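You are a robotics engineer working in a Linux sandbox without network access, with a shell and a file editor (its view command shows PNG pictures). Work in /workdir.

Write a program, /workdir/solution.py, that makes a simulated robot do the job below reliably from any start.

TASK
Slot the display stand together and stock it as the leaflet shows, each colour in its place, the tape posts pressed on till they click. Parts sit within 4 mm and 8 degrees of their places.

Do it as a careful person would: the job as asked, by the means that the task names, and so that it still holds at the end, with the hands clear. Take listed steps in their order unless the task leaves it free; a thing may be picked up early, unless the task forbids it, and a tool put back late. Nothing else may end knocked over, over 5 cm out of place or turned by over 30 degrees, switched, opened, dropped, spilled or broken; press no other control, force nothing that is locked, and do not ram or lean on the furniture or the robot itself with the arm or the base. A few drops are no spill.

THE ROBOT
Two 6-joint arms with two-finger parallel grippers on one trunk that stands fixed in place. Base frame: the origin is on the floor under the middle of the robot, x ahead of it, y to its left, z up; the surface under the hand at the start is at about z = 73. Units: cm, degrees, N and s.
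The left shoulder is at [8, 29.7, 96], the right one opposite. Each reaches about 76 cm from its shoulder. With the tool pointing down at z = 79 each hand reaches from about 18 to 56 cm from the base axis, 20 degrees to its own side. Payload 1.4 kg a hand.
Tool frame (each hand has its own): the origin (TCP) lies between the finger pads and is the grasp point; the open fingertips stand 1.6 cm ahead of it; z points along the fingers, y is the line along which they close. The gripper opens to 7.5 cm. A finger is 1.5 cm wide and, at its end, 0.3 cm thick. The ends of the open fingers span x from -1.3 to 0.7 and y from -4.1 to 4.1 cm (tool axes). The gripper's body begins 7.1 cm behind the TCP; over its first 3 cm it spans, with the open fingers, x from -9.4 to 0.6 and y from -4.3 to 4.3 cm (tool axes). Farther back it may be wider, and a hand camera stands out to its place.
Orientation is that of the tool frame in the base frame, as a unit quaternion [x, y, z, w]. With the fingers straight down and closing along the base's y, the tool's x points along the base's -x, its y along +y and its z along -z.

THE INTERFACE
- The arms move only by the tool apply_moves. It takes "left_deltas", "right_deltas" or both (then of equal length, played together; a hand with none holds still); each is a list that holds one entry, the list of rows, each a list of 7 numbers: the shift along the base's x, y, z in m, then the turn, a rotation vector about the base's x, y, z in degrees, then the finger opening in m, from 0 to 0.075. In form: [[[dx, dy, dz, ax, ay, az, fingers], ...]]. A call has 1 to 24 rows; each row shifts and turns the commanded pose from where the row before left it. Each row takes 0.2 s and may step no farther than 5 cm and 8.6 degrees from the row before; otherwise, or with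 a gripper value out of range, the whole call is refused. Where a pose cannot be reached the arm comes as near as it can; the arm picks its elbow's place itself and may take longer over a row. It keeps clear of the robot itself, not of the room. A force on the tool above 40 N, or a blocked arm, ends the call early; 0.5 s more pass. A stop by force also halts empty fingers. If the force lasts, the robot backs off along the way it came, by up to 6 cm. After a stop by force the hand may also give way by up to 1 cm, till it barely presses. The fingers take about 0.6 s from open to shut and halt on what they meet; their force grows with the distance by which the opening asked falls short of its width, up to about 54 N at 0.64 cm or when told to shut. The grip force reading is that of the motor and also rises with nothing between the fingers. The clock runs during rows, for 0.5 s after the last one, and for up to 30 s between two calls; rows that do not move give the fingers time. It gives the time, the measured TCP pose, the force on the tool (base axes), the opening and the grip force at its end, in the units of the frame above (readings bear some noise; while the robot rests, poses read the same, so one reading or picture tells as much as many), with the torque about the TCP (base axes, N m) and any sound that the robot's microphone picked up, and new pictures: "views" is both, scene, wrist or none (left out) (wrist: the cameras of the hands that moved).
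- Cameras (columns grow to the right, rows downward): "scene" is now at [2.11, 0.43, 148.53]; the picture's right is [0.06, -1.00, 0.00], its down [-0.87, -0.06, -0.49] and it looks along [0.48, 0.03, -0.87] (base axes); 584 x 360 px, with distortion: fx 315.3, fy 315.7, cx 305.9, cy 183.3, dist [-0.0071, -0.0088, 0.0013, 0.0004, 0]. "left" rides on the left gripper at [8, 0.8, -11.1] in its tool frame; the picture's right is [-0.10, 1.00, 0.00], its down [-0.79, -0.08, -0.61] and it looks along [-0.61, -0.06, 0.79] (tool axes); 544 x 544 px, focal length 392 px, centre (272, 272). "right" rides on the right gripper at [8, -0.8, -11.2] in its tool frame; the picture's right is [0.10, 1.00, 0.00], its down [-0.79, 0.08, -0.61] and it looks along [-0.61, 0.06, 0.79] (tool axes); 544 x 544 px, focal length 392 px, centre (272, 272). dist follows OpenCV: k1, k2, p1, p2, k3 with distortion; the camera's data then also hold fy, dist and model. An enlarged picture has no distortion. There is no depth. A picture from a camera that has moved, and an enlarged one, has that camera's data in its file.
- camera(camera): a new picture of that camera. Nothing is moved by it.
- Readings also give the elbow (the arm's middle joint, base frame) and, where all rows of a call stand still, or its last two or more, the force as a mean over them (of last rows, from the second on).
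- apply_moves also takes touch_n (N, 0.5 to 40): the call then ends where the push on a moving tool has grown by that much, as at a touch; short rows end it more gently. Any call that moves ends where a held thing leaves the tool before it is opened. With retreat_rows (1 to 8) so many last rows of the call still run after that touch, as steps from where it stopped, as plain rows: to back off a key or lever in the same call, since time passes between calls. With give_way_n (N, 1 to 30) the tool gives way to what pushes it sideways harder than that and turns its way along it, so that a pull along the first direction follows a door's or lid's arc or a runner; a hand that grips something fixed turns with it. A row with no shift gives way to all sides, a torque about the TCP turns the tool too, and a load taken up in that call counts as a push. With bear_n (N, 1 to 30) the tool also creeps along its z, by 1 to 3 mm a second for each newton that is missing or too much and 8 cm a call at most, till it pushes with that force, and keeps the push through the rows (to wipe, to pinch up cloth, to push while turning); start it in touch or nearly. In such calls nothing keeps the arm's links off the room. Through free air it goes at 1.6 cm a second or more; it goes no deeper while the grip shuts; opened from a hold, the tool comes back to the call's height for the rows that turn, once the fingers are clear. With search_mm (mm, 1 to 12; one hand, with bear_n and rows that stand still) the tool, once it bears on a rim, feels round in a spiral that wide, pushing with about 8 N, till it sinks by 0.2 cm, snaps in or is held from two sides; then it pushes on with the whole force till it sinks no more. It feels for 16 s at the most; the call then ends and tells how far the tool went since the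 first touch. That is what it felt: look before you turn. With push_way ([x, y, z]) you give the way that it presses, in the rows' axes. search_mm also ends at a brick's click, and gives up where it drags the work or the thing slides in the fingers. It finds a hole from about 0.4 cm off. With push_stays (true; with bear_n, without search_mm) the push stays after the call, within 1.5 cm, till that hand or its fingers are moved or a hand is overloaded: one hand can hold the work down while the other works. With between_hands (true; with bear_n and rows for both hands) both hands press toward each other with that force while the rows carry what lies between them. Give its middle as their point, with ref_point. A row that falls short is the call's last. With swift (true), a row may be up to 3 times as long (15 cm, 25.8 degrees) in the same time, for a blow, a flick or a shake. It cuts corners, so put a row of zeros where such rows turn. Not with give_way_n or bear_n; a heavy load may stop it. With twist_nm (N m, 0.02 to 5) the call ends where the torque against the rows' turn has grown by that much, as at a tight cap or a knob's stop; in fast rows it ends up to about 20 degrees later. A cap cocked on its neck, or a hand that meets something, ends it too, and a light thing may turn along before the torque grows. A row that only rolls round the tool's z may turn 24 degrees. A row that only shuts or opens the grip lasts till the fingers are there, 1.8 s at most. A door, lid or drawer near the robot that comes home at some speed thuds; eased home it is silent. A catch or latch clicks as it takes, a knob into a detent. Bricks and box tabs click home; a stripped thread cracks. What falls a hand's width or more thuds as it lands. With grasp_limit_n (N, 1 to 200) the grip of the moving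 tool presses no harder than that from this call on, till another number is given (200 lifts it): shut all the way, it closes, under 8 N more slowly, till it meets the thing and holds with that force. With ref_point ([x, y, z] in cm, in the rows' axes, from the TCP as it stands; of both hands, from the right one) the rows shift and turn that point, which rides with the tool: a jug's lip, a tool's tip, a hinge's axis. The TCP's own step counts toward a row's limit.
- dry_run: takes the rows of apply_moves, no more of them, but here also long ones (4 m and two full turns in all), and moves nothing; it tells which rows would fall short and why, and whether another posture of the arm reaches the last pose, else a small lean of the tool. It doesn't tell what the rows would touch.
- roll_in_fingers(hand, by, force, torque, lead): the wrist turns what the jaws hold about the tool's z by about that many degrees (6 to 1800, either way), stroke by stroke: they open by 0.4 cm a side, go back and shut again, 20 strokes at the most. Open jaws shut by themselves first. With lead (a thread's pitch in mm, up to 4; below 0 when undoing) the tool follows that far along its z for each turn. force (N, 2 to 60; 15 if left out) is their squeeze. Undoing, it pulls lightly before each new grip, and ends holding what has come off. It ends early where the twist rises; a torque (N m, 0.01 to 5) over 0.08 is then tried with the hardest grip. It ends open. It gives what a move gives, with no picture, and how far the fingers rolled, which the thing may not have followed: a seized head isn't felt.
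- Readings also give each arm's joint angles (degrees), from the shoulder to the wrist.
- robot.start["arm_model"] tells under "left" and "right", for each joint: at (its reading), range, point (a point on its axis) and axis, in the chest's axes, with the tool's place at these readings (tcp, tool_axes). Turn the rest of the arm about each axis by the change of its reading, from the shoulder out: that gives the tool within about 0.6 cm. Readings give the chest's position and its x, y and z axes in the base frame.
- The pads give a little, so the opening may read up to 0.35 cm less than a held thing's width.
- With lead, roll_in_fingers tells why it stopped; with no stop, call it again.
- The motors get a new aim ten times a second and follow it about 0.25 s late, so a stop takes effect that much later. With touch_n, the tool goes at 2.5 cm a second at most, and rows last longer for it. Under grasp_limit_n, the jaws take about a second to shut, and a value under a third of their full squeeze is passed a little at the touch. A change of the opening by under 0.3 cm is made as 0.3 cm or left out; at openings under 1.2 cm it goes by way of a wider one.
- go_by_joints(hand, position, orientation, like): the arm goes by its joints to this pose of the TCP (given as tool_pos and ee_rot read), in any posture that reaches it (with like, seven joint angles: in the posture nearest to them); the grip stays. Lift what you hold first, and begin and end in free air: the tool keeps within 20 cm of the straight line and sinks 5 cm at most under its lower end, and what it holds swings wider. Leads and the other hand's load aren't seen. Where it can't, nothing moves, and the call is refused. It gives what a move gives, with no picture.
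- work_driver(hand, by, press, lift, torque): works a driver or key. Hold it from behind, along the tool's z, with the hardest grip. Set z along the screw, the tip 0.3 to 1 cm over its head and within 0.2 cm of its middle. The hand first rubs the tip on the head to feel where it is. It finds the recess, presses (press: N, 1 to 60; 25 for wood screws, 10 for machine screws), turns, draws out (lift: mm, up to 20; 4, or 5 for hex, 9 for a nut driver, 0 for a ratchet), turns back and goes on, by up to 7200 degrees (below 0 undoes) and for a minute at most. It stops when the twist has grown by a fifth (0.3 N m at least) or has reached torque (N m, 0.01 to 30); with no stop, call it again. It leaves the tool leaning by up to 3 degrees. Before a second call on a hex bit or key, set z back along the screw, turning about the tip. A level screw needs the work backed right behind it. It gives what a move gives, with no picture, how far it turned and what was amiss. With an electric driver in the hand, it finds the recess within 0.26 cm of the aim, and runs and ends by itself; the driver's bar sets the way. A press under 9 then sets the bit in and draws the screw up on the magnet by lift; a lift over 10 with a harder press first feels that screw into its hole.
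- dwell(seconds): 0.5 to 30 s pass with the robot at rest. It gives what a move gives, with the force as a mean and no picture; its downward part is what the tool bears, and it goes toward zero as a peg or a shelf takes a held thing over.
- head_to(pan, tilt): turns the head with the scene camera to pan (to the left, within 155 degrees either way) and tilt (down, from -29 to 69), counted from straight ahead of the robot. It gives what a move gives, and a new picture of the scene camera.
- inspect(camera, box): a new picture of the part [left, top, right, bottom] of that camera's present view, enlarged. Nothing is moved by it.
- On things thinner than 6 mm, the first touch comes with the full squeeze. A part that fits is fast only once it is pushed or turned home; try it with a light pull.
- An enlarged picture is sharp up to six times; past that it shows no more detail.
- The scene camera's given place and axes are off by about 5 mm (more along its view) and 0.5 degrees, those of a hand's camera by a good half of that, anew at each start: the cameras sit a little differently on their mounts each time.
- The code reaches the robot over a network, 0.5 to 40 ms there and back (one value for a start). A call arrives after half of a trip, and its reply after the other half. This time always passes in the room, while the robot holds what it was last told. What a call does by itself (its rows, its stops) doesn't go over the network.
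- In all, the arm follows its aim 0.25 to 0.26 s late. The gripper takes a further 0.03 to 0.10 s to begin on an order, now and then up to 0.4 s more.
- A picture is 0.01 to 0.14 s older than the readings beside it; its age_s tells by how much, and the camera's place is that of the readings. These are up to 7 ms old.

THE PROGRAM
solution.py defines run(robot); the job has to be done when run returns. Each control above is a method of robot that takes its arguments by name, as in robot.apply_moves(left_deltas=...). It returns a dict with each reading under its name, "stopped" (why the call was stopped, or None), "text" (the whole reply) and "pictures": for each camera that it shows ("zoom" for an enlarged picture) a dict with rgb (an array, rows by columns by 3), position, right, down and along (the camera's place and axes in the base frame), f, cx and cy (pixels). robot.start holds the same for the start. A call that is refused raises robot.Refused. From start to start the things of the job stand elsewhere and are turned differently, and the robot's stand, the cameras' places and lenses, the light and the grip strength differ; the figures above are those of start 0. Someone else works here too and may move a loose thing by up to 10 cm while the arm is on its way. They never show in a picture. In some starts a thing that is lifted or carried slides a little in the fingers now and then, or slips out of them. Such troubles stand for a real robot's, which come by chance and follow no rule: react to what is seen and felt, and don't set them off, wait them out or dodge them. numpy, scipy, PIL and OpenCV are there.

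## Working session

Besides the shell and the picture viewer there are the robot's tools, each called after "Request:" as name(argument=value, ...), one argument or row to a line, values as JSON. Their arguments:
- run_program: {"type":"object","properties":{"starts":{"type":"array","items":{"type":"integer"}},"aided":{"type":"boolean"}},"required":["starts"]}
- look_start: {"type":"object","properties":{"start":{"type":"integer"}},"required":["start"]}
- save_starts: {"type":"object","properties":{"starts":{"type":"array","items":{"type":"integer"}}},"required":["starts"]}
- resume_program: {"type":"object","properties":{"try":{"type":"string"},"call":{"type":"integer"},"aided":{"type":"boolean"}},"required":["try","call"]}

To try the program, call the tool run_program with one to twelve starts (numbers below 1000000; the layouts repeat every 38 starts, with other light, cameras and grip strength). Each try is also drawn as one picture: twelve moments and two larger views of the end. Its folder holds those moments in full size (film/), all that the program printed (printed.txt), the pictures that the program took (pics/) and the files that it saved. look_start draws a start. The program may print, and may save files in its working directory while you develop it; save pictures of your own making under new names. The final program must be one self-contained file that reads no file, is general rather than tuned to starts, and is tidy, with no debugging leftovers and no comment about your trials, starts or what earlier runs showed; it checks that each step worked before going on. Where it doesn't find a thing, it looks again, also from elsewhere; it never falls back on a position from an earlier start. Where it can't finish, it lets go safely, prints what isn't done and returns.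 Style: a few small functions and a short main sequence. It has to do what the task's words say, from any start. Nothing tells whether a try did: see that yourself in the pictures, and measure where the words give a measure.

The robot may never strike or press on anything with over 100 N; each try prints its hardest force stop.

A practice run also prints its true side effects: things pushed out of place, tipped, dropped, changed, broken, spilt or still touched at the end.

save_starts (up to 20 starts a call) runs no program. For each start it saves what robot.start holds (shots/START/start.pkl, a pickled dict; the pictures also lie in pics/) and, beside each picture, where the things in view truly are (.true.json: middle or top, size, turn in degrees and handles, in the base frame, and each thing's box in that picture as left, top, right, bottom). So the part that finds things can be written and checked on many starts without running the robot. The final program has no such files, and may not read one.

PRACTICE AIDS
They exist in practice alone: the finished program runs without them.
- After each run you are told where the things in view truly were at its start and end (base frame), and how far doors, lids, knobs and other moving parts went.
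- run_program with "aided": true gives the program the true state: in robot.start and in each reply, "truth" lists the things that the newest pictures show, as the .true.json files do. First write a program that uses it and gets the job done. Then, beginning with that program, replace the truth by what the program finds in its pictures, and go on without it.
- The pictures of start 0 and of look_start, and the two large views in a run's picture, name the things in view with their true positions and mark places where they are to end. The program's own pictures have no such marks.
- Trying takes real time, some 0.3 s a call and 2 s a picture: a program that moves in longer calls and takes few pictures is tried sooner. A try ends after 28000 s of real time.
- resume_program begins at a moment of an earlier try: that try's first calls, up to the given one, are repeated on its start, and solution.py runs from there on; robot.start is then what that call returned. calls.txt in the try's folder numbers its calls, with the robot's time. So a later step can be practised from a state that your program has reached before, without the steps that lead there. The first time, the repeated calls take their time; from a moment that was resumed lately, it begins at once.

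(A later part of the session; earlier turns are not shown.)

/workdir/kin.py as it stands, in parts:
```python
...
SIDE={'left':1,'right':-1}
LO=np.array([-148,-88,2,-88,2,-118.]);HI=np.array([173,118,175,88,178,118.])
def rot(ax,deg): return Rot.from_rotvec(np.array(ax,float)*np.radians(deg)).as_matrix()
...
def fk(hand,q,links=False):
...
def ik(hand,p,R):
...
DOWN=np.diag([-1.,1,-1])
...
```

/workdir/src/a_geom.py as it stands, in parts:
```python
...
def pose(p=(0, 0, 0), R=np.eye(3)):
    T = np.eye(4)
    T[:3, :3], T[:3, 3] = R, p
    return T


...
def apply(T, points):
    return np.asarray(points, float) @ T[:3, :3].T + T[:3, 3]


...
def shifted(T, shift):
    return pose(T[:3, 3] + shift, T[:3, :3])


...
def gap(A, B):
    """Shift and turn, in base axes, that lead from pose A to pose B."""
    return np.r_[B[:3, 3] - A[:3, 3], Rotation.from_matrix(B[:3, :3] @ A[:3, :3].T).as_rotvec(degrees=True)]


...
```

View /tmp/m.png

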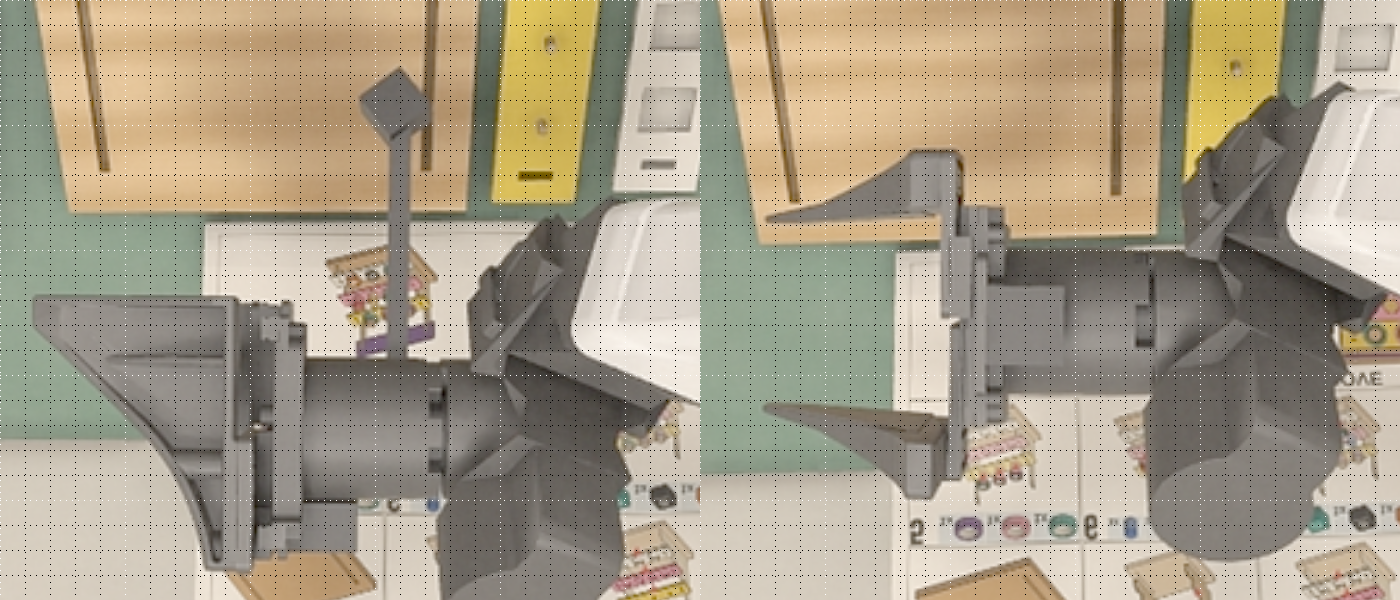

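```bash
cd /workdir
cat > solution.py <<'E'
import numpy as np, pickle, sys
sys.path.insert(0,'/workdir')
from kin import *
def run(robot):
    r=robot.start
    def park(h):
        s=SIDE[h];R=rot([0,0,1],s*70)@DOWN
        robot.go_by_joints(hand=h,position=[14,s*52,100],orientation=Rot.from_matrix(R).as_quat())
    park('left');park('right')
    c=robot.head_to(pan=0,tilt=52)['pictures']['scene']
    h='right';s=-1
    def go(p2,R2,tag='',views=None,hold=0,grip=0.075,n=None,**kw):
        nonlocal p,R
        d=p2-p;a=Rot.from_matrix(R2@R.T).as_rotvec(degrees=True)
        n=n or int(max(np.linalg.norm(d)/2.5,np.linalg.norm(a)/7))+1
        rows=[list(d/100/n)+list(a/n)+[grip]]*n+[[0]*6+[grip]]*hold
        r=robot.apply_moves(**{h+'_deltas':[rows]},**({'views':views} if views else {}),**kw)
        p,R=np.array(p2,float),R2
        print(tag,p,r[h+'_tool_pos'],r[h+'_wrist_force'],r['stopped'],r[h+'_joint angles'],[t['centre']+[t['yaw']] for t in r.get('truth',[]) if t['name']=='stand base'])
        return r
    p=np.array([48,3,88.]);R=rot(Z,35)@rot(Y,-25)@DOWN
    r=robot.go_by_joints(hand=h,position=p,orientation=Rot.from_matrix(R).as_quat())
    go(np.array([48,3,77.]),R,grip=0.05)
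    go(np.array([48,3,74.5]),R,grip=0.05,n=6)
    for k in range(4):
        r=go(p-[2.5,0,0],R,grip=0.05,n=8,bear_n=8+4*k,push_way=[0,0,-1],views='scene')
    print(r['text'][:300])
    r=robot.apply_moves(right_deltas=[[[0,0,0.02,0,0,0,0.05]]*8],views='scene')
E
```

```text
(no output)
```

Request:
run_program(
  starts=[38],
  aided=true,
)

```text
start 38: the program ran to its end; ended at 21 s after 11 calls; force stops 0; side effects: none; picture: runs/011_start38/film.png
truly, at the start (base frame, cm): stand base middle [51.5, 4.5, 73.9], turned -90.0 degrees; stepped side middle [54.2, 33.3, 83.5], turned -78.0 degrees; stepped side middle [55.2, 28.4, 83.5], turned -78.0 degrees; header sign middle [55.7, 23.4, 76.4], turned 12.0 degrees; stand shelf middle [49.2, -18.9, 73.5], turned 0.0 degrees; stand shelf middle [51.2, -29.0, 73.5], turned 0.0 degrees; stand shelf middle [50.0, -11.7, 74.0], turned 0.0 degrees; washi tape roll middle [29.3, -19.4, 73.7], turned 96.0 degrees; flower stamp middle [36.9, 17.1, 74.2], turned -78.0 degrees; washi tape roll middle [36.2, 1.3, 73.7], turned -30.0 degrees; flower stamp middle [31.9, 36.0, 74.2], turned -134.0 degrees; washi tape roll middle [29.3, -0.8, 73.7], turned 86.0 degrees; flower stamp middle [29.6, 14.6, 74.2], turned 106.0 degrees; glitter jar middle [30.1, 23.4, 74.9], turned 114.0 degrees; glitter jar middle [33.1, 29.2, 74.9], turned -94.0 degrees; glitter jar middle [31.1, 7.6, 74.9], turned 176.0 degrees
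truly, at the end (base frame, cm): stand base middle [50.1, 4.4, 73.9], turned -87.0 degrees; stepped side middle [54.2, 33.3, 83.5], turned -78.0 degrees; stepped side middle [55.2, 28.4, 83.5], turned -78.0 degrees; header sign middle [55.7, 23.4, 76.4], turned 12.0 degrees; stand shelf middle [49.2, -18.9, 73.5], turned 0.0 degrees; stand shelf middle [50.0, -11.7, 74.0], turned 0.0 degrees; washi tape roll middle [29.3, -19.4, 73.7], turned 96.0 degrees; flower stamp middle [36.9, 17.1, 74.2], turned -78.0 degrees; washi tape roll middle [36.2, 1.3, 73.7], turned -30.0 degrees; flower stamp middle [31.9, 36.0, 74.2], turned -134.0 degrees; washi tape roll middle [29.3, -0.8, 73.7], turned 86.0 degrees; flower stamp middle [29.6, 14.6, 74.2], turned 106.0 degrees; glitter jar middle [30.1, 23.4, 74.9], turned 114.0 degrees; glitter jar middle [33.1, 29.2, 74.9], turned -94.0 degrees; glitter jar middle [31.1, 7.6, 74.9], turned 176.0 degrees; glitter jar middle [28.0, 29.0, 74.9], turned 143.0 degrees
 [48.  3. 77.] [47.63, 3.45, 78.12] [-0.1, 0.7, 1.4] None [38.8, 55.4, 0.0, 69.8, 29.8, 90.8, 2.7] [[51.5, 4.5, 73.9, -90.0]]
 [48.   3.  74.5] [48.17, 3.88, 76.79] [-1.4, -0.3, 4.6] None [38.8, 57.1, 0.0, 70.1, 26.2, 90.9, 2.7] [[51.5, 4.5, 73.9, -90.0]]
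 [45.5  3.  74.5] [47.89, 4.19, 76.75] [4.4, 1.6, 8.9] None [39.5, 54.3, 0.0, 77.1, 18.4, 92.0, 3.6] [[51.5, 4.5, 73.9, -90.0]]
 [43.   3.  74.5] [47.56, 4.27, 76.7] [4.9, -1.8, 11.2] None [40.3, 51.5, 0.0, 84.2, 10.3, 94.0, 5.5] [[51.5, 4.5, 73.9, -90.0]]
 [40.5  3.  74.5] [47.14, 4.73, 76.69] [4.3, -3.7, 14.7] None [41.7, 49.7, 0.0, 89.9, 2.6, 97.0, 7.1] [[51.5, 4.5, 73.9, -90.0]]
 [38.   3.  74.5] [46.37, 6.09, 76.48] [4.3, -5.4, 16.2] None [43.8, 48.9, 0.0, 94.9, -6.1, 99.0, 9.5] [[51.5, 4.5, 73.9, -90.0]]
clock: 18.6
left_tool_pos: [14.02, 52.43, 99.74]
left_ee_rot: [-0.578, 0.816, 0.004, -0.005]
left_wrist_force: [2.4, 3.1, 1.2]
left_moment: [0.09, 0.04, 0.04]
left_grip_width: 7.5
left_finger_force: 0.1
left_joint angles: [-69.9, 2.4, 0.0, 98.1, 79.6, 90.7, 0.7]
left_elbow: [7.1, 32.9, 122.39]
right
```

```bash
cd /workdir; cat >> kin.py <<'E'
def jac(h,q):
    p,R=fk(h,q);J=[]
    for j in range(6):
        p2,R2=fk(h,q+np.eye(6)[j]*.01);J.append(np.r_[(p2-p),Rot.from_matrix(R2@R.T).as_rotvec(degrees=True)]/.01)
    return np.array(J).T
E
cat > solution.py <<'E'
import numpy as np, pickle, sys
sys.path.insert(0,'/workdir')
from kin import *
LOG=[]
K=np.array([80,80,80,10,10,10.])
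def run(robot):
    r=robot.start;rng=np.random.default_rng(0)
    def park(h):
        s=SIDE[h];R=rot([0,0,1],s*70)@DOWN
        robot.go_by_joints(hand=h,position=[14,s*52,100],orientation=Rot.from_matrix(R).as_quat())
    park('left');park('right')
    c=robot.head_to(pan=0,tilt=52)['pictures']['scene']
    h='right';s=-1
    def go(p2,R2,tag='',views=None,hold=0,grip=0.05,n=None,**kw):
        nonlocal p,R
        d=p2-p;a=Rot.from_matrix(R2@R.T).as_rotvec(degrees=True)
        n=n or int(max(np.linalg.norm(d)/1.5,np.linalg.norm(a)/4))+1
        rows=[list(d/100/n)+list(a/n)+[grip]]*n+[[0]*6+[grip]]*hold
        r=robot.apply_moves(**{h+'_deltas':[rows]},**({'views':views} if views else {}),**kw)
        p,R=np.array(p2,float),R2
        q=np.delete(r[h+'_joint angles'],2)
        LOG.append((tag,h,p,R,{k:v for k,v in r.items() if k not in('text','pictures')}))
        print(tag,r[h+'_tool_pos'],r[h+'_wrist_force'],r[h+'_moment'],r['stopped'],ik(h,p,R)-q,[t['centre'][:2]+[t['yaw']] for t in r.get('truth',[]) if t['name']=='stand base'] if views else '')
        return r
    p=np.array([48,3,88.]);R=rot(Z,35)@rot(Y,-25)@DOWN;R0=R
    r=robot.go_by_joints(hand=h,position=p,orientation=Rot.from_matrix(R).as_quat())
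    go(np.array([48,3,77.]),R)
    def press(at,F,tag,**kw):
        q=ik(h,at,R0);J=jac(h,q)[:3]*np.degrees(1)/100
        return go(*fk(h,q+np.degrees(J.T@F/K)),tag,hold=3,**kw)
    at=np.array([48,3.3,76.7])
    for F in (5,10,15,20,25,15,10): press(at,np.array([0,0,-F]),f'z{F}')
    for k in range(6): press(at,np.r_[rng.uniform(-3,3,2),-20],'r')
    for k in range(8): press(at-[1.2*k,0,0],np.array([-5,0,-12]),'drag',views='scene')
    r=robot.apply_moves(right_deltas=[[[0,0,0.02,0,0,0,0.05]]*8],views='scene')
    pickle.dump(LOG,open('log.pkl','wb'))
E
```

```text
(no output)
```

Request:
run_program(
  starts=[38],
  aided=true,
)

```text
start 38: the program ran to its end; ended at 44 s after 27 calls; force stops 0; side effects: none; picture: runs/012_start38/film.png
truly, at the start (base frame, cm): stand base middle [51.5, 4.5, 73.9], turned -90.0 degrees; stepped side middle [54.2, 33.3, 83.5], turned -78.0 degrees; stepped side middle [55.2, 28.4, 83.5], turned -78.0 degrees; header sign middle [55.7, 23.4, 76.4], turned 12.0 degrees; stand shelf middle [49.2, -18.9, 73.5], turned 0.0 degrees; stand shelf middle [51.2, -29.0, 73.5], turned 0.0 degrees; stand shelf middle [50.0, -11.7, 74.0], turned 0.0 degrees; washi tape roll middle [29.3, -19.4, 73.7], turned 96.0 degrees; flower stamp middle [36.9, 17.1, 74.2], turned -78.0 degrees; washi tape roll middle [36.2, 1.3, 73.7], turned -30.0 degrees; flower stamp middle [31.9, 36.0, 74.2], turned -134.0 degrees; washi tape roll middle [29.3, -0.8, 73.7], turned 86.0 degrees; flower stamp middle [29.6, 14.6, 74.2], turned 106.0 degrees; glitter jar middle [30.1, 23.4, 74.9], turned 114.0 degrees; glitter jar middle [33.1, 29.2, 74.9], turned -94.0 degrees; glitter jar middle [31.1, 7.6, 74.9], turned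 176.0 degrees
truly, at the end (base frame, cm): stand base middle [50.9, 4.3, 73.9], turned -90.0 degrees; stepped side middle [54.2, 33.3, 83.5], turned -78.0 degrees; stepped side middle [55.2, 28.4, 83.5], turned -78.0 degrees; header sign middle [55.7, 23.4, 76.4], turned 12.0 degrees; stand shelf middle [49.2, -18.9, 73.5], turned 0.0 degrees; stand shelf middle [51.2, -29.0, 73.5], turned 0.0 degrees; stand shelf middle [50.0, -11.7, 74.0], turned 0.0 degrees; washi tape roll middle [29.3, -19.4, 73.7], turned 96.0 degrees; flower stamp middle [36.9, 17.1, 74.2], turned -78.0 degrees; washi tape roll middle [33.3, -1.6, 73.7], turned -19.0 degrees; flower stamp middle [31.9, 36.0, 74.2], turned -134.0 degrees; washi tape roll middle [29.2, -0.9, 73.7], turned 86.0 degrees; flower stamp middle [29.6, 14.6, 74.2], turned 106.0 degrees; glitter jar middle [30.1, 23.4, 74.9], turned 114.0 degrees; glitter jar middle [33.1, 29.2, 74.9], turned -94.0 degrees; glitter jar middle [31.1, 7.6, 74.9], turned 176.0 degrees
47.76, 3.54, 78.54] [0.5, 1.3, 2.4] [-0.03, 0.09, 0.06] None [-0.45  1.63  0.4  -1.49  0.61  0.43] 
z5 [47.35, 3.27, 76.77] [-3.2, -2.1, 4.6] [-0.05, 0.0, 0.09] None [-0.19  2.33  0.41  0.97  0.68  0.68] 
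z10 [47.3, 3.23, 76.65] [-0.4, 0.1, 9.6] [-0.24, -0.05, 0.08] None [-0.29  4.18  1.36  2.73  0.63  0.68] 
z15 [47.21, 3.21, 76.52] [-0.2, 0.4, 14.3] [-0.25, -0.14, 0.06] None [-0.29  5.83  2.41  4.49  0.48  0.68] 
z20 [47.03, 3.13, 76.36] [-4.9, -1.2, 19.8] [-0.24, -0.29, 0.04] None [-0.49  7.48  3.56  5.86  0.13  0.68] 
z25 [46.8, 2.98, 76.06] [-2.8, -0.7, 24.2] [-0.17, -0.24, 0.09] None [-0.49  9.13  4.51  7.12  0.08  0.78] 
z15 [47.21, 3.22, 76.48] [0.5, 1.6, 16.2] [-0.24, -0.18, 0.02] None [-0.39  5.63  2.91  3.99  0.18  0.68] 
z10 [47.32, 3.25, 76.63] [-0.9, 0.5, 10.6] [-0.2, -0.15, 0.01] None [-0.39  3.88  1.96  2.23  0.13  0.68] 
r [47.1, 3.04, 76.36] [-2.6, 1.7, 20.7] [-0.18, -0.08, 0.08] None [-1.    7.41  3.91  5.75  1.44  0.37] 
r [46.8, 2.91, 76.13] [0.1, 1.9, 18.9] [-0.08, -0.26, 0.13] None [-0.7   7.93  4.51 10.62  0.57  0.58] 
r [47.14, 3.31, 76.44] [-6.3, -4.6, 19.2] [-0.14, -0.12, 0.13] None [-0.19  6.96  3.24  1.77 -0.61  0.82] 
r [47.12, 3.27, 76.41] [-3.8, -3.4, 20.2] [-0.14, -0.12, 0.09] None [-0.22  6.99  4.03  3.51 -0.53  0.87] 
r [46.98, 3.49, 76.44] [-0.2, -0.4, 20.8] [-0.27, -0.04, 0.08] None [-0.06  6.92  3.92  2.97 -1.57  1.08] 
r [47.16, 2.97, 76.34] [-2.4, 2.8, 21.2] [-0.07, -0.03, 0.19] None [-1.74  7.23  4.35  5.67  3.18 -0.11] 
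drag [46.8, 3.46, 76.5] [2.7, 0.4, 13.5] [-0.21, -0.28, 0.06] None [ 0.41  4.96  3.52  7.43 -2.55  1.4 ] [[51.5, 4.5, -90.0]]
drag [46.7, 3.47, 76.52] [7.8, 3.3, 13.0] [-0.17, -0.13, 0.22] None [ 1.17  4.3   4.14  9.01 -2.26  2.08] [[51.5, 4.5, -90.0]]
drag [46.08, 3.47, 76.54] [8.6, 2.2, 11.4] [-0.03, -0.08, 0.16] None [ 1.57  4.08  4.16  9.95 -2.57  1.9 ] [[51.5, 4.5, -90.0]]
drag [45.13, 3.41, 76.54] [9.1, 1.5, 12.5] [0.03, -0.06, 0.1] None [ 1.7   4.    4.11 10.33 -2.86  1.44] [[51.4, 4.5, -90.0]]
drag [43.96, 3.43, 76.56] [9.0, 1.7, 11.8] [0.07, -0.05, 0.05] None [ 1.67  3.91  3.94 10.43 -3.24  1.02] [[51.4, 4.5, -90.0]]
drag [42.8, 3.4, 76.57] [7.8, 1.8, 10.4] [0.02, -0.08, 0.06] None [ 1.77  3.83  4.07 10.14 -3.21  1.04] [[51.3, 4.5, -90.0]]
drag [41.47, 3.41, 76.54] [8.0, 2.1, 10.0] [-0.11, -0.21, 0.12] None [ 1.42  3.82  3.72 10.14 -4.17  1.29] [[51.2, 4.5, -90.0]]
drag [40.27, 3.4, 76.54] [7.5, 2.9, 10.7] [-0.25, -0.26, 0.12] None [ 1.3   3.59  4.01  9.73 -4.41  1.87] [[51.1, 4.4, -90.0]]
```

```bash
cd /workdir
cat > t7.py <<'E'
from kin import *
def ok(h,p,R):
    q=ik(h,p,R)
    return -99 if q is None else min((q-LO).min()-5,(HI-q).min()-5,q[2]-46)
def tool(az,th): return rot(Z,az)@rot(Y,-th)@DOWN
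def rng(h,ps,az):
    g=[th for th in range(0,75,5) if min(ok(h,p,tool(az,th)) for p in ps)>0]
    return f'{g[0]}-{g[-1]}' if g else '--'
for yaw in(0,-12):
  for xb in(40,43,46,49):
    for yb in(-8,-3,2,7):
        B=np.array([xb,yb,74.8]);Rb=rot(Z,yaw)
        P=lambda *v:[B+Rb@np.array(v)+[0,0,dz] for dz in(0,3.5)]
        az=lambda h,p:np.degrees(np.arctan2(p[1]-30*SIDE[h],p[0]-6))
        print(yaw,xb,yb,'sideR',rng('left',P(-1,-9.5,5),yaw),'top',rng('right',P(4,0,11),yaw+90),'topL',rng('left',P(4,0,11),yaw-90),'head',rng('left',P(7.9,0,19.5),yaw-90),'head+3',rng('left',P(7.9,3,19.5),yaw-90),
          'postR',rng('right',P(4,5.6,13),az('right',P(4,5.6,13)[0])),'postL',rng('left',P(4,-5.6,13),az('left',P(4,-5.6,13)[0])),'stampL',rng('left',P(-6.5,-5.6,5.5),yaw),'stampR',rng('right',P(-6.5,5.6,5.5),yaw))
print('shelf pick',[(x,y,rng('right',[[x,y,74.7]],0)) for x,y in((46,-13),(56,-8),(61,-13),(66,-13),(66,-29),(61,-46))])
print('head pick',[(x,y,rng('left',[[x,y,78.3],[x,y,84]],a)) for x,y,a in((44,26,0),(61,11,0),(65,10,-5),(73,23.5,6),(70,23.5,6),(71,17,0),(68,17,0),(65,14,11))])
print('side pick',[(x,y,rng('left',[[x,y,80],[x,y,84]],a)) for x,y,a in((43,31,0),(61,16,0),(65,14,-5),(72,28.5,6),(71,22,0),(64,19,11))])
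print('strip',[(x,y,rng('right',[[x-5,y-10.9,75.5],[x-5,y-10.9,79]],0),rng('left',[[x-5,y+10.9,75.5],[x-5,y+10.9,79]],0)) for x,y in((66.5,4.5),(61.5,-10.5),(56,10),(44,0))])
E
python3 t7.py
```

```text
0 40 -8 sideR 45-70 top 0-70 topL 30-70 head 50-70 head+3 50-70 postR 10-70 postL 35-70 stampL 20-70 stampR 0-70
0 40 -3 sideR 25-70 top 5-70 topL 20-70 head 45-70 head+3 40-70 postR 20-70 postL 30-70 stampL 0-70 stampR 0-70
0 40 2 sideR 10-70 top 20-70 topL 10-70 head 40-70 head+3 35-70 postR 25-70 postL 20-70 stampL 0-70 stampR 0-70
0 40 7 sideR 0-70 top 30-70 topL 0-70 head 30-70 head+3 25-70 postR 35-70 postL 15-70 stampL 0-70 stampR 15-70
0 43 -8 sideR 50-70 top 5-70 topL 40-70 head 60-70 head+3 55-70 postR 15-70 postL 40-70 stampL 25-70 stampR 0-70
0 43 -3 sideR 35-70 top 15-70 topL 30-70 head 55-70 head+3 50-70 postR 25-70 postL 35-70 stampL 10-70 stampR 0-70
0 43 2 sideR 20-70 top 25-70 topL 20-70 head 50-70 head+3 45-70 postR 30-70 postL 25-70 stampL 0-70 stampR 5-70
0 43 7 sideR 10-70 top 35-70 topL 5-70 head 45-70 head+3 40-70 postR 40-70 postL 20-70 stampL 0-70 stampR 20-70
0 46 -8 sideR 55-70 top 20-70 topL 45-70 head 70-70 head+3 65-70 postR 25-70 postL 45-70 stampL 30-70 stampR 0-70
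0 46 -3 sideR 40-70 top 30-70 topL 40-70 head 65-70 head+3 65-70 postR 30-70 postL 35-70 stampL 15-70 stampR 0-70
0 46 2 sideR 25-70 top 35-70 topL 30-70 head 60-70 head+3 60-70 postR 35-70 postL 30-70 stampL 5-70 stampR 15-70
0 46 7 sideR 15-70 top 45-70 topL 20-70 head 60-70 head+3 60-70 postR 45-70 postL 25-70 stampL 0-70 stampR 30-70
0 49 -8 sideR 60-70 top 35-70 topL 55-70 head -- head+3 -- postR 30-70 postL 50-70 stampL 40-70 stampR 0-70
0 49 -3 sideR 45-70 top 40-70 topL 50-70 head -- head+3 -- postR 35-70 postL 40-70 stampL 25-70 stampR 10-70
0 49 2 sideR 30-70 top 50-70 topL 40-70 head -- head+3 -- postR 40-70 postL 35-70 stampL 10-70 stampR 20-70
0 49 7 sideR 20-70 top 55-70 topL 35-70 head -- head+3 -- postR 50-70 postL 30-70 stampL 0-70 stampR 35-70
-12 40 -8 sideR 35-70 top 0-70 topL 40-70 head 65-70 head+3 65-70 postR 10-70 postL 35-70 stampL 10-70 stampR 0-70
-12 40 -3 sideR 20-70 top 5-70 topL 25-70 head 60-70 head+3 60-70 postR 20-70 postL 25-70 stampL 0-70 stampR 0-70
-12 40 2 sideR 5-70 top 15-70 topL 10-70 head 55-70 head+3 55-70 postR 25-70 postL 20-70 stampL 0-70 stampR 5-70
-12 40 7 sideR 0-70 top 25-70 topL 0-70 head 45-70 head+3 55-65 postR 35-70 postL 10-70 stampL 0-70 stampR 30-70
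-12 43 -8 sideR 40-70 top 5-70 topL 50-70 head -- head+3 -- postR 20-70 postL 40-70 stampL 15-70 stampR 0-70
-12 43 -3 sideR 25-70 top 15-70 topL 40-70 head -- head+3 -- postR 25-70 postL 30-70 stampL 5-70 stampR 0-70
-12 43 2 sideR 15-70 top 20-70 topL 25-70 head -- head+3 -- postR 30-70 postL 25-70 stampL 0-70 stampR 15-70
-12 43 7 sideR 5-70 top 30-70 topL 5-70 head -- head+3 -- postR 40-70 postL 15-70 stampL 0-70 stampR 40-70
-12 46 -8 sideR 40-70 top 15-70 topL 65-70 head -- head+3 -- postR 25-70 postL 45-70 stampL 20-70 stampR 0-70
-12 46 -3 sideR 30-70 top 20-70 topL 55-70 head -- head+3 -- postR 30-70 postL 35-70 stampL 10-70 stampR 5-70
-12 46 2 sideR 20-70 top 30-70 topL 45-70 head -- head+3 -- postR 35-70 postL 30-70 stampL 0-70 stampR 25-70
-12 46 7 sideR 10-70 top 40-70 topL 30-70 head -- head+3 -- postR 45-70 postL 25-70 stampL 0-70 stampR 45-70
-12 49 -8 sideR 45-70 top 25-70 topL -- head -- head+3 -- postR 30-70 postL 50-70 stampL 30-70 stampR 5-70
-12 49 -3 sideR 35-70 top 30-70 topL 70-70 head -- head+3 -- postR 35-70 postL 40-70 stampL 15-70 stampR 15-70
-12 49 2 sideR 25-70 top 40-70 topL 70-70 head -- head+3 -- postR 40-70 postL 35-70 stampL 5-70 stampR 30-70
-12 49 7 sideR 15-70 top 45-70 topL -- head -- head+3 -- postR 50-70 postL 30-70 stampL 0-70 stampR 55-70
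shelf pick [(46, -13, '0-70'), (56, -8, '20-70'), (61, -13, '30-70'), (66, -13, '40-70'), (66, -29, '35-70'), (61, -46, '25-70')]
head pick [(44, 26, '0-65'), (61, 11, '35-70'), (65, 10, '40-70'), (73, 23.5, '55-70'), (70, 23.5, '45-70'), (71, 17, '50-70'), (68, 17, '45-70'), (65, 14, '40-70')]
side pick [(43, 31, '0-65'), (61, 16, '30-70'), (65, 14, '40-70'), (72, 28.5, '50-70'), (71, 22, '50-70'), (64, 19, '35-70')]
strip [(66.5, 4.5, '35-70', '30-70'), (61.5, -10.5, '15-70', '35-70'), (56, 10, '20-70', '0-70'), (44, 0, '0-70', '0-70')]
```

```bash
cd /workdir
cat > src/d_kin.py <<'E'
# ---------------------------------------------------------------- the arm's kinematics

LOWEST = np.array([-148, -88, 2, -88, 2, -118.0])
HIGHEST = np.array([173, 118, 175, 88, 178, 118.0])
STIFFNESS = np.array([80, 80, 80, 10, 10, 10.0])  # N m per radian
WRIST_TO_TCP = np.array([4.4, 0, 16.63])


def turn(index, degrees):
    """The rotation about base axis number index."""
    c, s, R = np.cos(np.radians(degrees)), np.sin(np.radians(degrees)), np.eye(3)
    a, b = (index + 1) % 3, (index + 2) % 3
    R[a, a], R[a, b], R[b, a], R[b, b] = c, -s, s, c
    return R


def chain(side, q):
    """Tool pose, and a point on and the axis of each joint. side is 1 for the left arm, -1 for the right."""
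    p, R, points, axes = np.array([6, 30.0 * side, 96]), np.eye(3), [], []
    links = ((2, 0, 0), (0, 0, 26.4), (-6, 0, 24.5), (0, 0, 7.4), (0, 0, 0), (0, 0, 0))
    for angle, index, sign, link in zip(q, (2, 1, 1, 1, 0, 1), (-side, 1, 1, 1, -side, 1), links):
        points.append(p)
        axes.append(sign * R[:, index])
        R = R @ turn(index, sign * angle)
        p = p + R @ link
    R = R @ turn(0, 90 * side)
    return pose(p + R @ WRIST_TO_TCP, R), np.array(points), np.array(axes)


def jacobian(side, q):
    """Shift (cm) and turn (degrees) of the tool for a degree of each joint."""
    T, points, axes = chain(side, q)
    return np.c_[np.radians(np.cross(axes, T[:3, 3] - points)), axes].T


def joints_for(side, T):
    """Joint angles for a tool pose, and the degrees to spare to the nearest limit (below 0: out of reach)."""
    wrist = apply(T, -WRIST_TO_TCP) - [6, 30 * side, 96]
    yaw = np.degrees(np.arctan2(wrist[1], wrist[0]))
    M = turn(2, -yaw) @ T[:3, :3] @ turn(0, -90 * side)
    pitch = np.arctan2(-side * M[0, 1], -side * M[2, 1]) % (2 * np.pi)
    out, up = np.hypot(*wrist[:2]) - 2 - 7.4 * np.sin(pitch), wrist[2] - 7.4 * np.cos(pitch)
    upper, fore = 26.4, np.hypot(6, 24.5)
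    stretch = (out ** 2 + up ** 2 - upper ** 2 - fore ** 2) / (2 * upper * fore)
    bend = np.arccos(np.clip(stretch, -1, 1))
    shoulder = np.arctan2(out, up) - np.arctan2(fore * np.sin(bend), upper + fore * np.cos(bend))
    elbow = bend + np.arctan2(6, 24.5)
    q = np.r_[-side * yaw, np.degrees([shoulder, elbow, pitch - shoulder - elbow, np.arccos(np.clip(M[1, 1], -1, 1)),
                                       np.arctan2(-side * M[1, 0], side * M[1, 2])])]
    return q, min((q - LOWEST).min(), (HIGHEST - q).min(), np.degrees(bend) - 22 - 100 * max(0, stretch - 1))


def pointing(azimuth, lean):
    """Fingers down, then leant outward by lean toward azimuth; they close along a level line."""
    return turn(2, azimuth) @ turn(1, -lean) @ np.diag([-1.0, 1, -1])
E
cat > t8.py <<'E'
exec(open('src/a_geom.py').read());exec(open('src/d_kin.py').read())
import kin
q=np.array([30,40,70,20,100,-20.])
for h,s in kin.SIDE.items():
    T=chain(s,q)[0];p,R=kin.fk(h,q);print(abs(T[:3,3]-p).max(),abs(T[:3,:3]-R).max(),joints_for(s,T),abs(jacobian(s,q)-kin.jac(h,q)).max())
E
python3 t8.py
cat > solution.py <<'E'
import pickle
for f in ['a_geom','d_kin']: exec(open(f'/workdir/src/{f}.py').read())
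np.set_printoptions(precision=2,suppress=True,linewidth=170)
LOG=[]
class Arm:
    def __init__(s,robot,hand):
        s.robot,s.hand,s.side=robot,hand,1 if hand=='left' else -1
        s.grip=.075
        s.lag=np.array([[-.45,-1.7,-.8,-.7,-.8,-.6],[.4,1.6,.5,.7,.8,.6]])
    def read(s,r):
        q=np.delete(r[s.hand+'_joint angles'],2)
        T=pose(r[s.hand+'_tool_pos'],Rotation.from_quat(r[s.hand+'_ee_rot']).as_matrix())
        w=np.array([60,60,60,14,14,14.]);J=jacobian(s.side,q)*w[:,None]
        s.q=q+np.linalg.solve(J.T@J+200*np.eye(6),J.T@(gap(chain(s.side,q)[0],T)*w))
        s.T=chain(s.side,s.q)[0];return r
    def jump(s,T):
        s.read(s.robot.go_by_joints(hand=s.hand,position=T[:3,3],orientation=Rotation.from_matrix(T[:3,:3]).as_quat()))
        s.aim=joints_for(s.side,T)[0]
    def play(s,path):
        rows=[];A=chain(s.side,s.aim)[0];q0=s.q
        for q in path:
            B=chain(s.side,q)[0];g=gap(A,B);rows.append(np.r_[g[:3]/100,g[3:],s.grip]);A=B
        s.aim=path[-1]
        r=s.read(s.robot.apply_moves(**{s.hand+'_deltas':[rows]}))
        LOG.append((s.tag,q0,np.array(path),s.q))
    def step(s,goal,n,hold=1,small=.12,learn=.6):
        d=goal-s.q;way=(d>0).astype(int);lag=np.where(abs(d)>small,s.lag[way,range(6)],s.lag.mean(0))
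        q0=s.q
        s.play([s.q+lag+d*k/n for k in range(n+1)]+[goal+lag]*hold)
        for j in range(6):
            if abs(d[j])>small and (s.q[j]-q0[j])*np.sign(d[j])>.25: s.lag[way[j],j]+=learn*(s.aim[j]-s.q[j]-s.lag[way[j],j])
            elif abs(d[j])>small: s.lag[way[j],j]+=.1*np.sign(d[j])
def run(robot):
    rng=np.random.default_rng(1)
    A={h:Arm(robot,h) for h in('left','right')}
    for a in A.values(): a.jump(pose([14,52*a.side,100],pointing(70*a.side,0)))
    a=A['right'];a.jump(pose([40,0,92],pointing(35,25)))
    E={}
    for i in range(36):
        T=pose([rng.uniform(36,47),rng.uniform(-6,6),rng.uniform(81,89)],pointing(rng.uniform(20,50),rng.uniform(25,40)))
        g=joints_for(-1,T)[0];mode=i%3;a.tag=mode
        a.step(joints_for(-1,shifted(T,2*Z))[0],8);e=[]
        for k in range(7):
            if mode==0 or k==0: a.step(g,3)
            elif mode==1:
                a.step(joints_for(-1,shifted(T,1.5*Z))[0],2);a.step(g,4)
            else:
                J=jacobian(-1,a.q);err=gap(a.T,T);w=np.array([10,10,2,.5,.5,.5]);J=J*w[:,None];c=np.diag([.3,3,3,.3,1,1.])**2
                d=np.linalg.solve(J.T@J+c,J.T@(err*w));a.step(a.q+d,1,small=.08)
            e.append(gap(a.T,T))
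        E.setdefault(mode,[]).append(e)
    for m,e in E.items():
        e=np.array(e);print(m,'xy',np.sqrt((e[:,:,:2]**2).sum(2).mean(0)),'best',np.sort(np.linalg.norm(e[:,:,:2],axis=2).min(1)),'z',np.sqrt((e[:,:,2]**2).mean(0)),'rot',np.sqrt((e[:,:,3:]**2).sum(2).mean(0)))
    print(a.lag)
    pickle.dump(LOG,open('log.pkl','wb'))
E
```

```text
1.4210854715202004e-14 1.1102230246251565e-16 (array([ 30.,  40.,  70.,  20., 100., -20.]), np.float64(34.2392148882088)) 8.167706814671272e-05
1.4210854715202004e-14 1.1102230246251565e-16 (array([ 30.,  40.,  70.,  20., 100., -20.]), np.float64(34.2392148882088)) 8.167706814671272e-05
```

Request:
run_program(
  starts=[38,76],
)

```text
start 38: the program ran to its end; ended at 562 s after 363 calls; force stops 0; side effects: none; picture: runs/013_start38/film.png
truly, at the start (base frame, cm): stand base middle [51.5, 4.5, 73.9], turned -90.0 degrees; stepped side middle [54.2, 33.3, 83.5], turned -78.0 degrees; stepped side middle [55.2, 28.4, 83.5], turned -78.0 degrees; header sign middle [55.7, 23.4, 76.4], turned 12.0 degrees; stand shelf middle [49.2, -18.9, 73.5], turned 0.0 degrees; stand shelf middle [51.2, -29.0, 73.5], turned 0.0 degrees; stand shelf middle [50.0, -11.7, 74.0], turned 0.0 degrees; washi tape roll middle [29.3, -19.4, 73.7], turned 96.0 degrees; flower stamp middle [36.9, 17.1, 74.2], turned -78.0 degrees; washi tape roll middle [36.2, 1.3, 73.7], turned -30.0 degrees; flower stamp middle [31.9, 36.0, 74.2], turned -134.0 degrees; washi tape roll middle [29.3, -0.8, 73.7], turned 86.0 degrees; flower stamp middle [29.6, 14.6, 74.2], turned 106.0 degrees; glitter jar middle [30.1, 23.4, 74.9], turned 114.0 degrees; glitter jar middle [33.1, 29.2, 74.9], turned -94.0 degrees; glitter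 jar middle [31.1, 7.6, 74.9], turned 176.0 degrees
truly, at the end (base frame, cm): stand base middle [51.5, 4.5, 73.9], turned -90.0 degrees; stepped side middle [54.2, 33.3, 83.5], turned -78.0 degrees; stepped side middle [55.2, 28.4, 83.5], turned -78.0 degrees; header sign middle [55.7, 23.4, 76.4], turned 12.0 degrees; stand shelf middle [49.2, -18.9, 73.5], turned 0.0 degrees; stand shelf middle [51.2, -29.0, 73.5], turned 0.0 degrees; stand shelf middle [50.0, -11.7, 74.0], turned 0.0 degrees; washi tape roll middle [29.3, -19.4, 73.7], turned 96.0 degrees; flower stamp middle [36.9, 17.1, 74.2], turned -78.0 degrees; washi tape roll middle [36.2, 1.3, 73.7], turned -30.0 degrees; flower stamp middle [31.9, 36.0, 74.2], turned -134.0 degrees; washi tape roll middle [29.3, -0.8, 73.7], turned 86.0 degrees; flower stamp middle [29.6, 14.6, 74.2], turned 106.0 degrees; glitter jar middle [30.1, 23.4, 74.9], turned 114.0 degrees; glitter jar middle [33.1, 29.2, 74.9], turned -94.0 degrees; glitter jar middle [31.1, 7.6, 74.9], turned 176.0 degrees
0 xy [0.15 0.13 0.1  0.14 0.11 0.09 0.11] best [0.   0.01 0.01 0.03 0.03 0.04 0.05 0.05 0.05 0.06 0.06 0.07] z [0.13 0.1  0.15 0.12 0.12 0.09 0.1 ] rot [0.34 0.24 0.2  0.29 0.24 0.17 0.22]
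1 xy [0.16 0.13 0.09 0.1  0.08 0.07 0.1 ] best [0.02 0.02 0.03 0.03 0.04 0.04 0.04 0.05 0.06 0.06 0.06 0.07] z [0.16 0.07 0.09 0.05 0.05 0.06 0.05] rot [0.37 0.25 0.17 0.21 0.21 0.22 0.17]
2 xy [0.14 0.13 0.09 0.08 0.1  0.07 0.15] best [0.02 0.02 0.02 0.02 0.03 0.03 0.04 0.04 0.06 0.07 0.09 0.11] z [0.11 0.11 0.11 0.1  0.09 0.11 0.1 ] rot [0.31 0.31 0.21 0.23 0.3  0.21 0.39]
[[-0.26 -1.96 -0.74 -0.95 -1.3  -0.88]
 [ 0.06  0.84  0.98  1.02  0.85  0.74]]

start 76: the program ran to its end; ended at 565 s after 363 calls; force stops 0; side effects: none; picture: runs/013_start76/film.png
truly, at the start (base frame, cm): stand base middle [51.5, 4.5, 73.9], turned -90.0 degrees; stepped side middle [54.2, 33.3, 83.5], turned -78.0 degrees; stepped side middle [55.2, 28.4, 83.5], turned -78.0 degrees; header sign middle [55.7, 23.4, 76.4], turned 12.0 degrees; stand shelf middle [49.2, -18.9, 73.5], turned 0.0 degrees; stand shelf middle [51.2, -29.0, 73.5], turned 0.0 degrees; stand shelf middle [50.0, -11.7, 74.0], turned 0.0 degrees; washi tape roll middle [29.3, -19.4, 73.7], turned 96.0 degrees; flower stamp middle [36.9, 17.1, 74.2], turned -78.0 degrees; washi tape roll middle [36.2, 1.3, 73.7], turned -30.0 degrees; flower stamp middle [31.9, 36.0, 74.2], turned -134.0 degrees; washi tape roll middle [29.3, -0.8, 73.7], turned 86.0 degrees; flower stamp middle [29.6, 14.6, 74.2], turned 106.0 degrees; glitter jar middle [30.1, 23.4, 74.9], turned 114.0 degrees; glitter jar middle [33.1, 29.2, 74.9], turned -94.0 degrees; glitter jar middle [31.1, 7.6, 74.9], turned 176.0 degrees
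truly, at the end (base frame, cm): stand base middle [51.5, 4.5, 73.9], turned -90.0 degrees; stepped side middle [54.2, 33.3, 83.5], turned -78.0 degrees; stepped side middle [55.2, 28.4, 83.5], turned -78.0 degrees; header sign middle [55.7, 23.4, 76.4], turned 12.0 degrees; stand shelf middle [49.2, -18.9, 73.5], turned 0.0 degrees; stand shelf middle [51.2, -29.0, 73.5], turned 0.0 degrees; stand shelf middle [50.0, -11.7, 74.0], turned 0.0 degrees; washi tape roll middle [29.3, -19.4, 73.7], turned 96.0 degrees; flower stamp middle [36.9, 17.1, 74.2], turned -78.0 degrees; washi tape roll middle [36.2, 1.3, 73.7], turned -30.0 degrees; flower stamp middle [31.9, 36.0, 74.2], turned -134.0 degrees; washi tape roll middle [29.3, -0.8, 73.7], turned 86.0 degrees; flower stamp middle [29.6, 14.6, 74.2], turned 106.0 degrees; glitter jar middle [30.1, 23.4, 74.9], turned 114.0 degrees; glitter jar middle [33.1, 29.2, 74.9], turned -94.0 degrees; glitter jar middle [31.1, 7.6, 74.9], turned 176.0 degrees
0 xy [0.13 0.14 0.15 0.16 0.11 0.1  0.09] best [0.01 0.02 0.02 0.03 0.03 0.03 0.04 0.05 0.06 0.08 0.09 0.11] z [0.13 0.12 0.16 0.15 0.09 0.08 0.06] rot [0.31 0.26 0.23 0.32 0.2  0.18 0.17]
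1 xy [0.12 0.13 0.08 0.08 0.13 0.08 0.07] best [0.01 0.01 0.02 0.02 0.02 0.02 0.03 0.03 0.04 0.04 0.04 0.06] z [0.11 0.06 0.1  0.05 0.12 0.11 0.06] rot [0.3  0.29 0.21 0.16 0.33 0.23 0.18]
2 xy [0.15 0.11 0.13 0.1  0.1  0.14 0.12] best [0.01 0.01 0.02 0.02 0.02 0.04 0.04 0.04 0.06 0.06 0.11 0.15] z [0.13 0.1  0.09 0.09 0.09 0.1  0.12] rot [0.34 0.39 0.37 0.36 0.32 0.33 0.36]
[[-0.5  -1.96 -0.38 -0.88 -1.08 -0.87]
 [ 0.19  0.84  1.32  0.74  0.54  0.43]]
```

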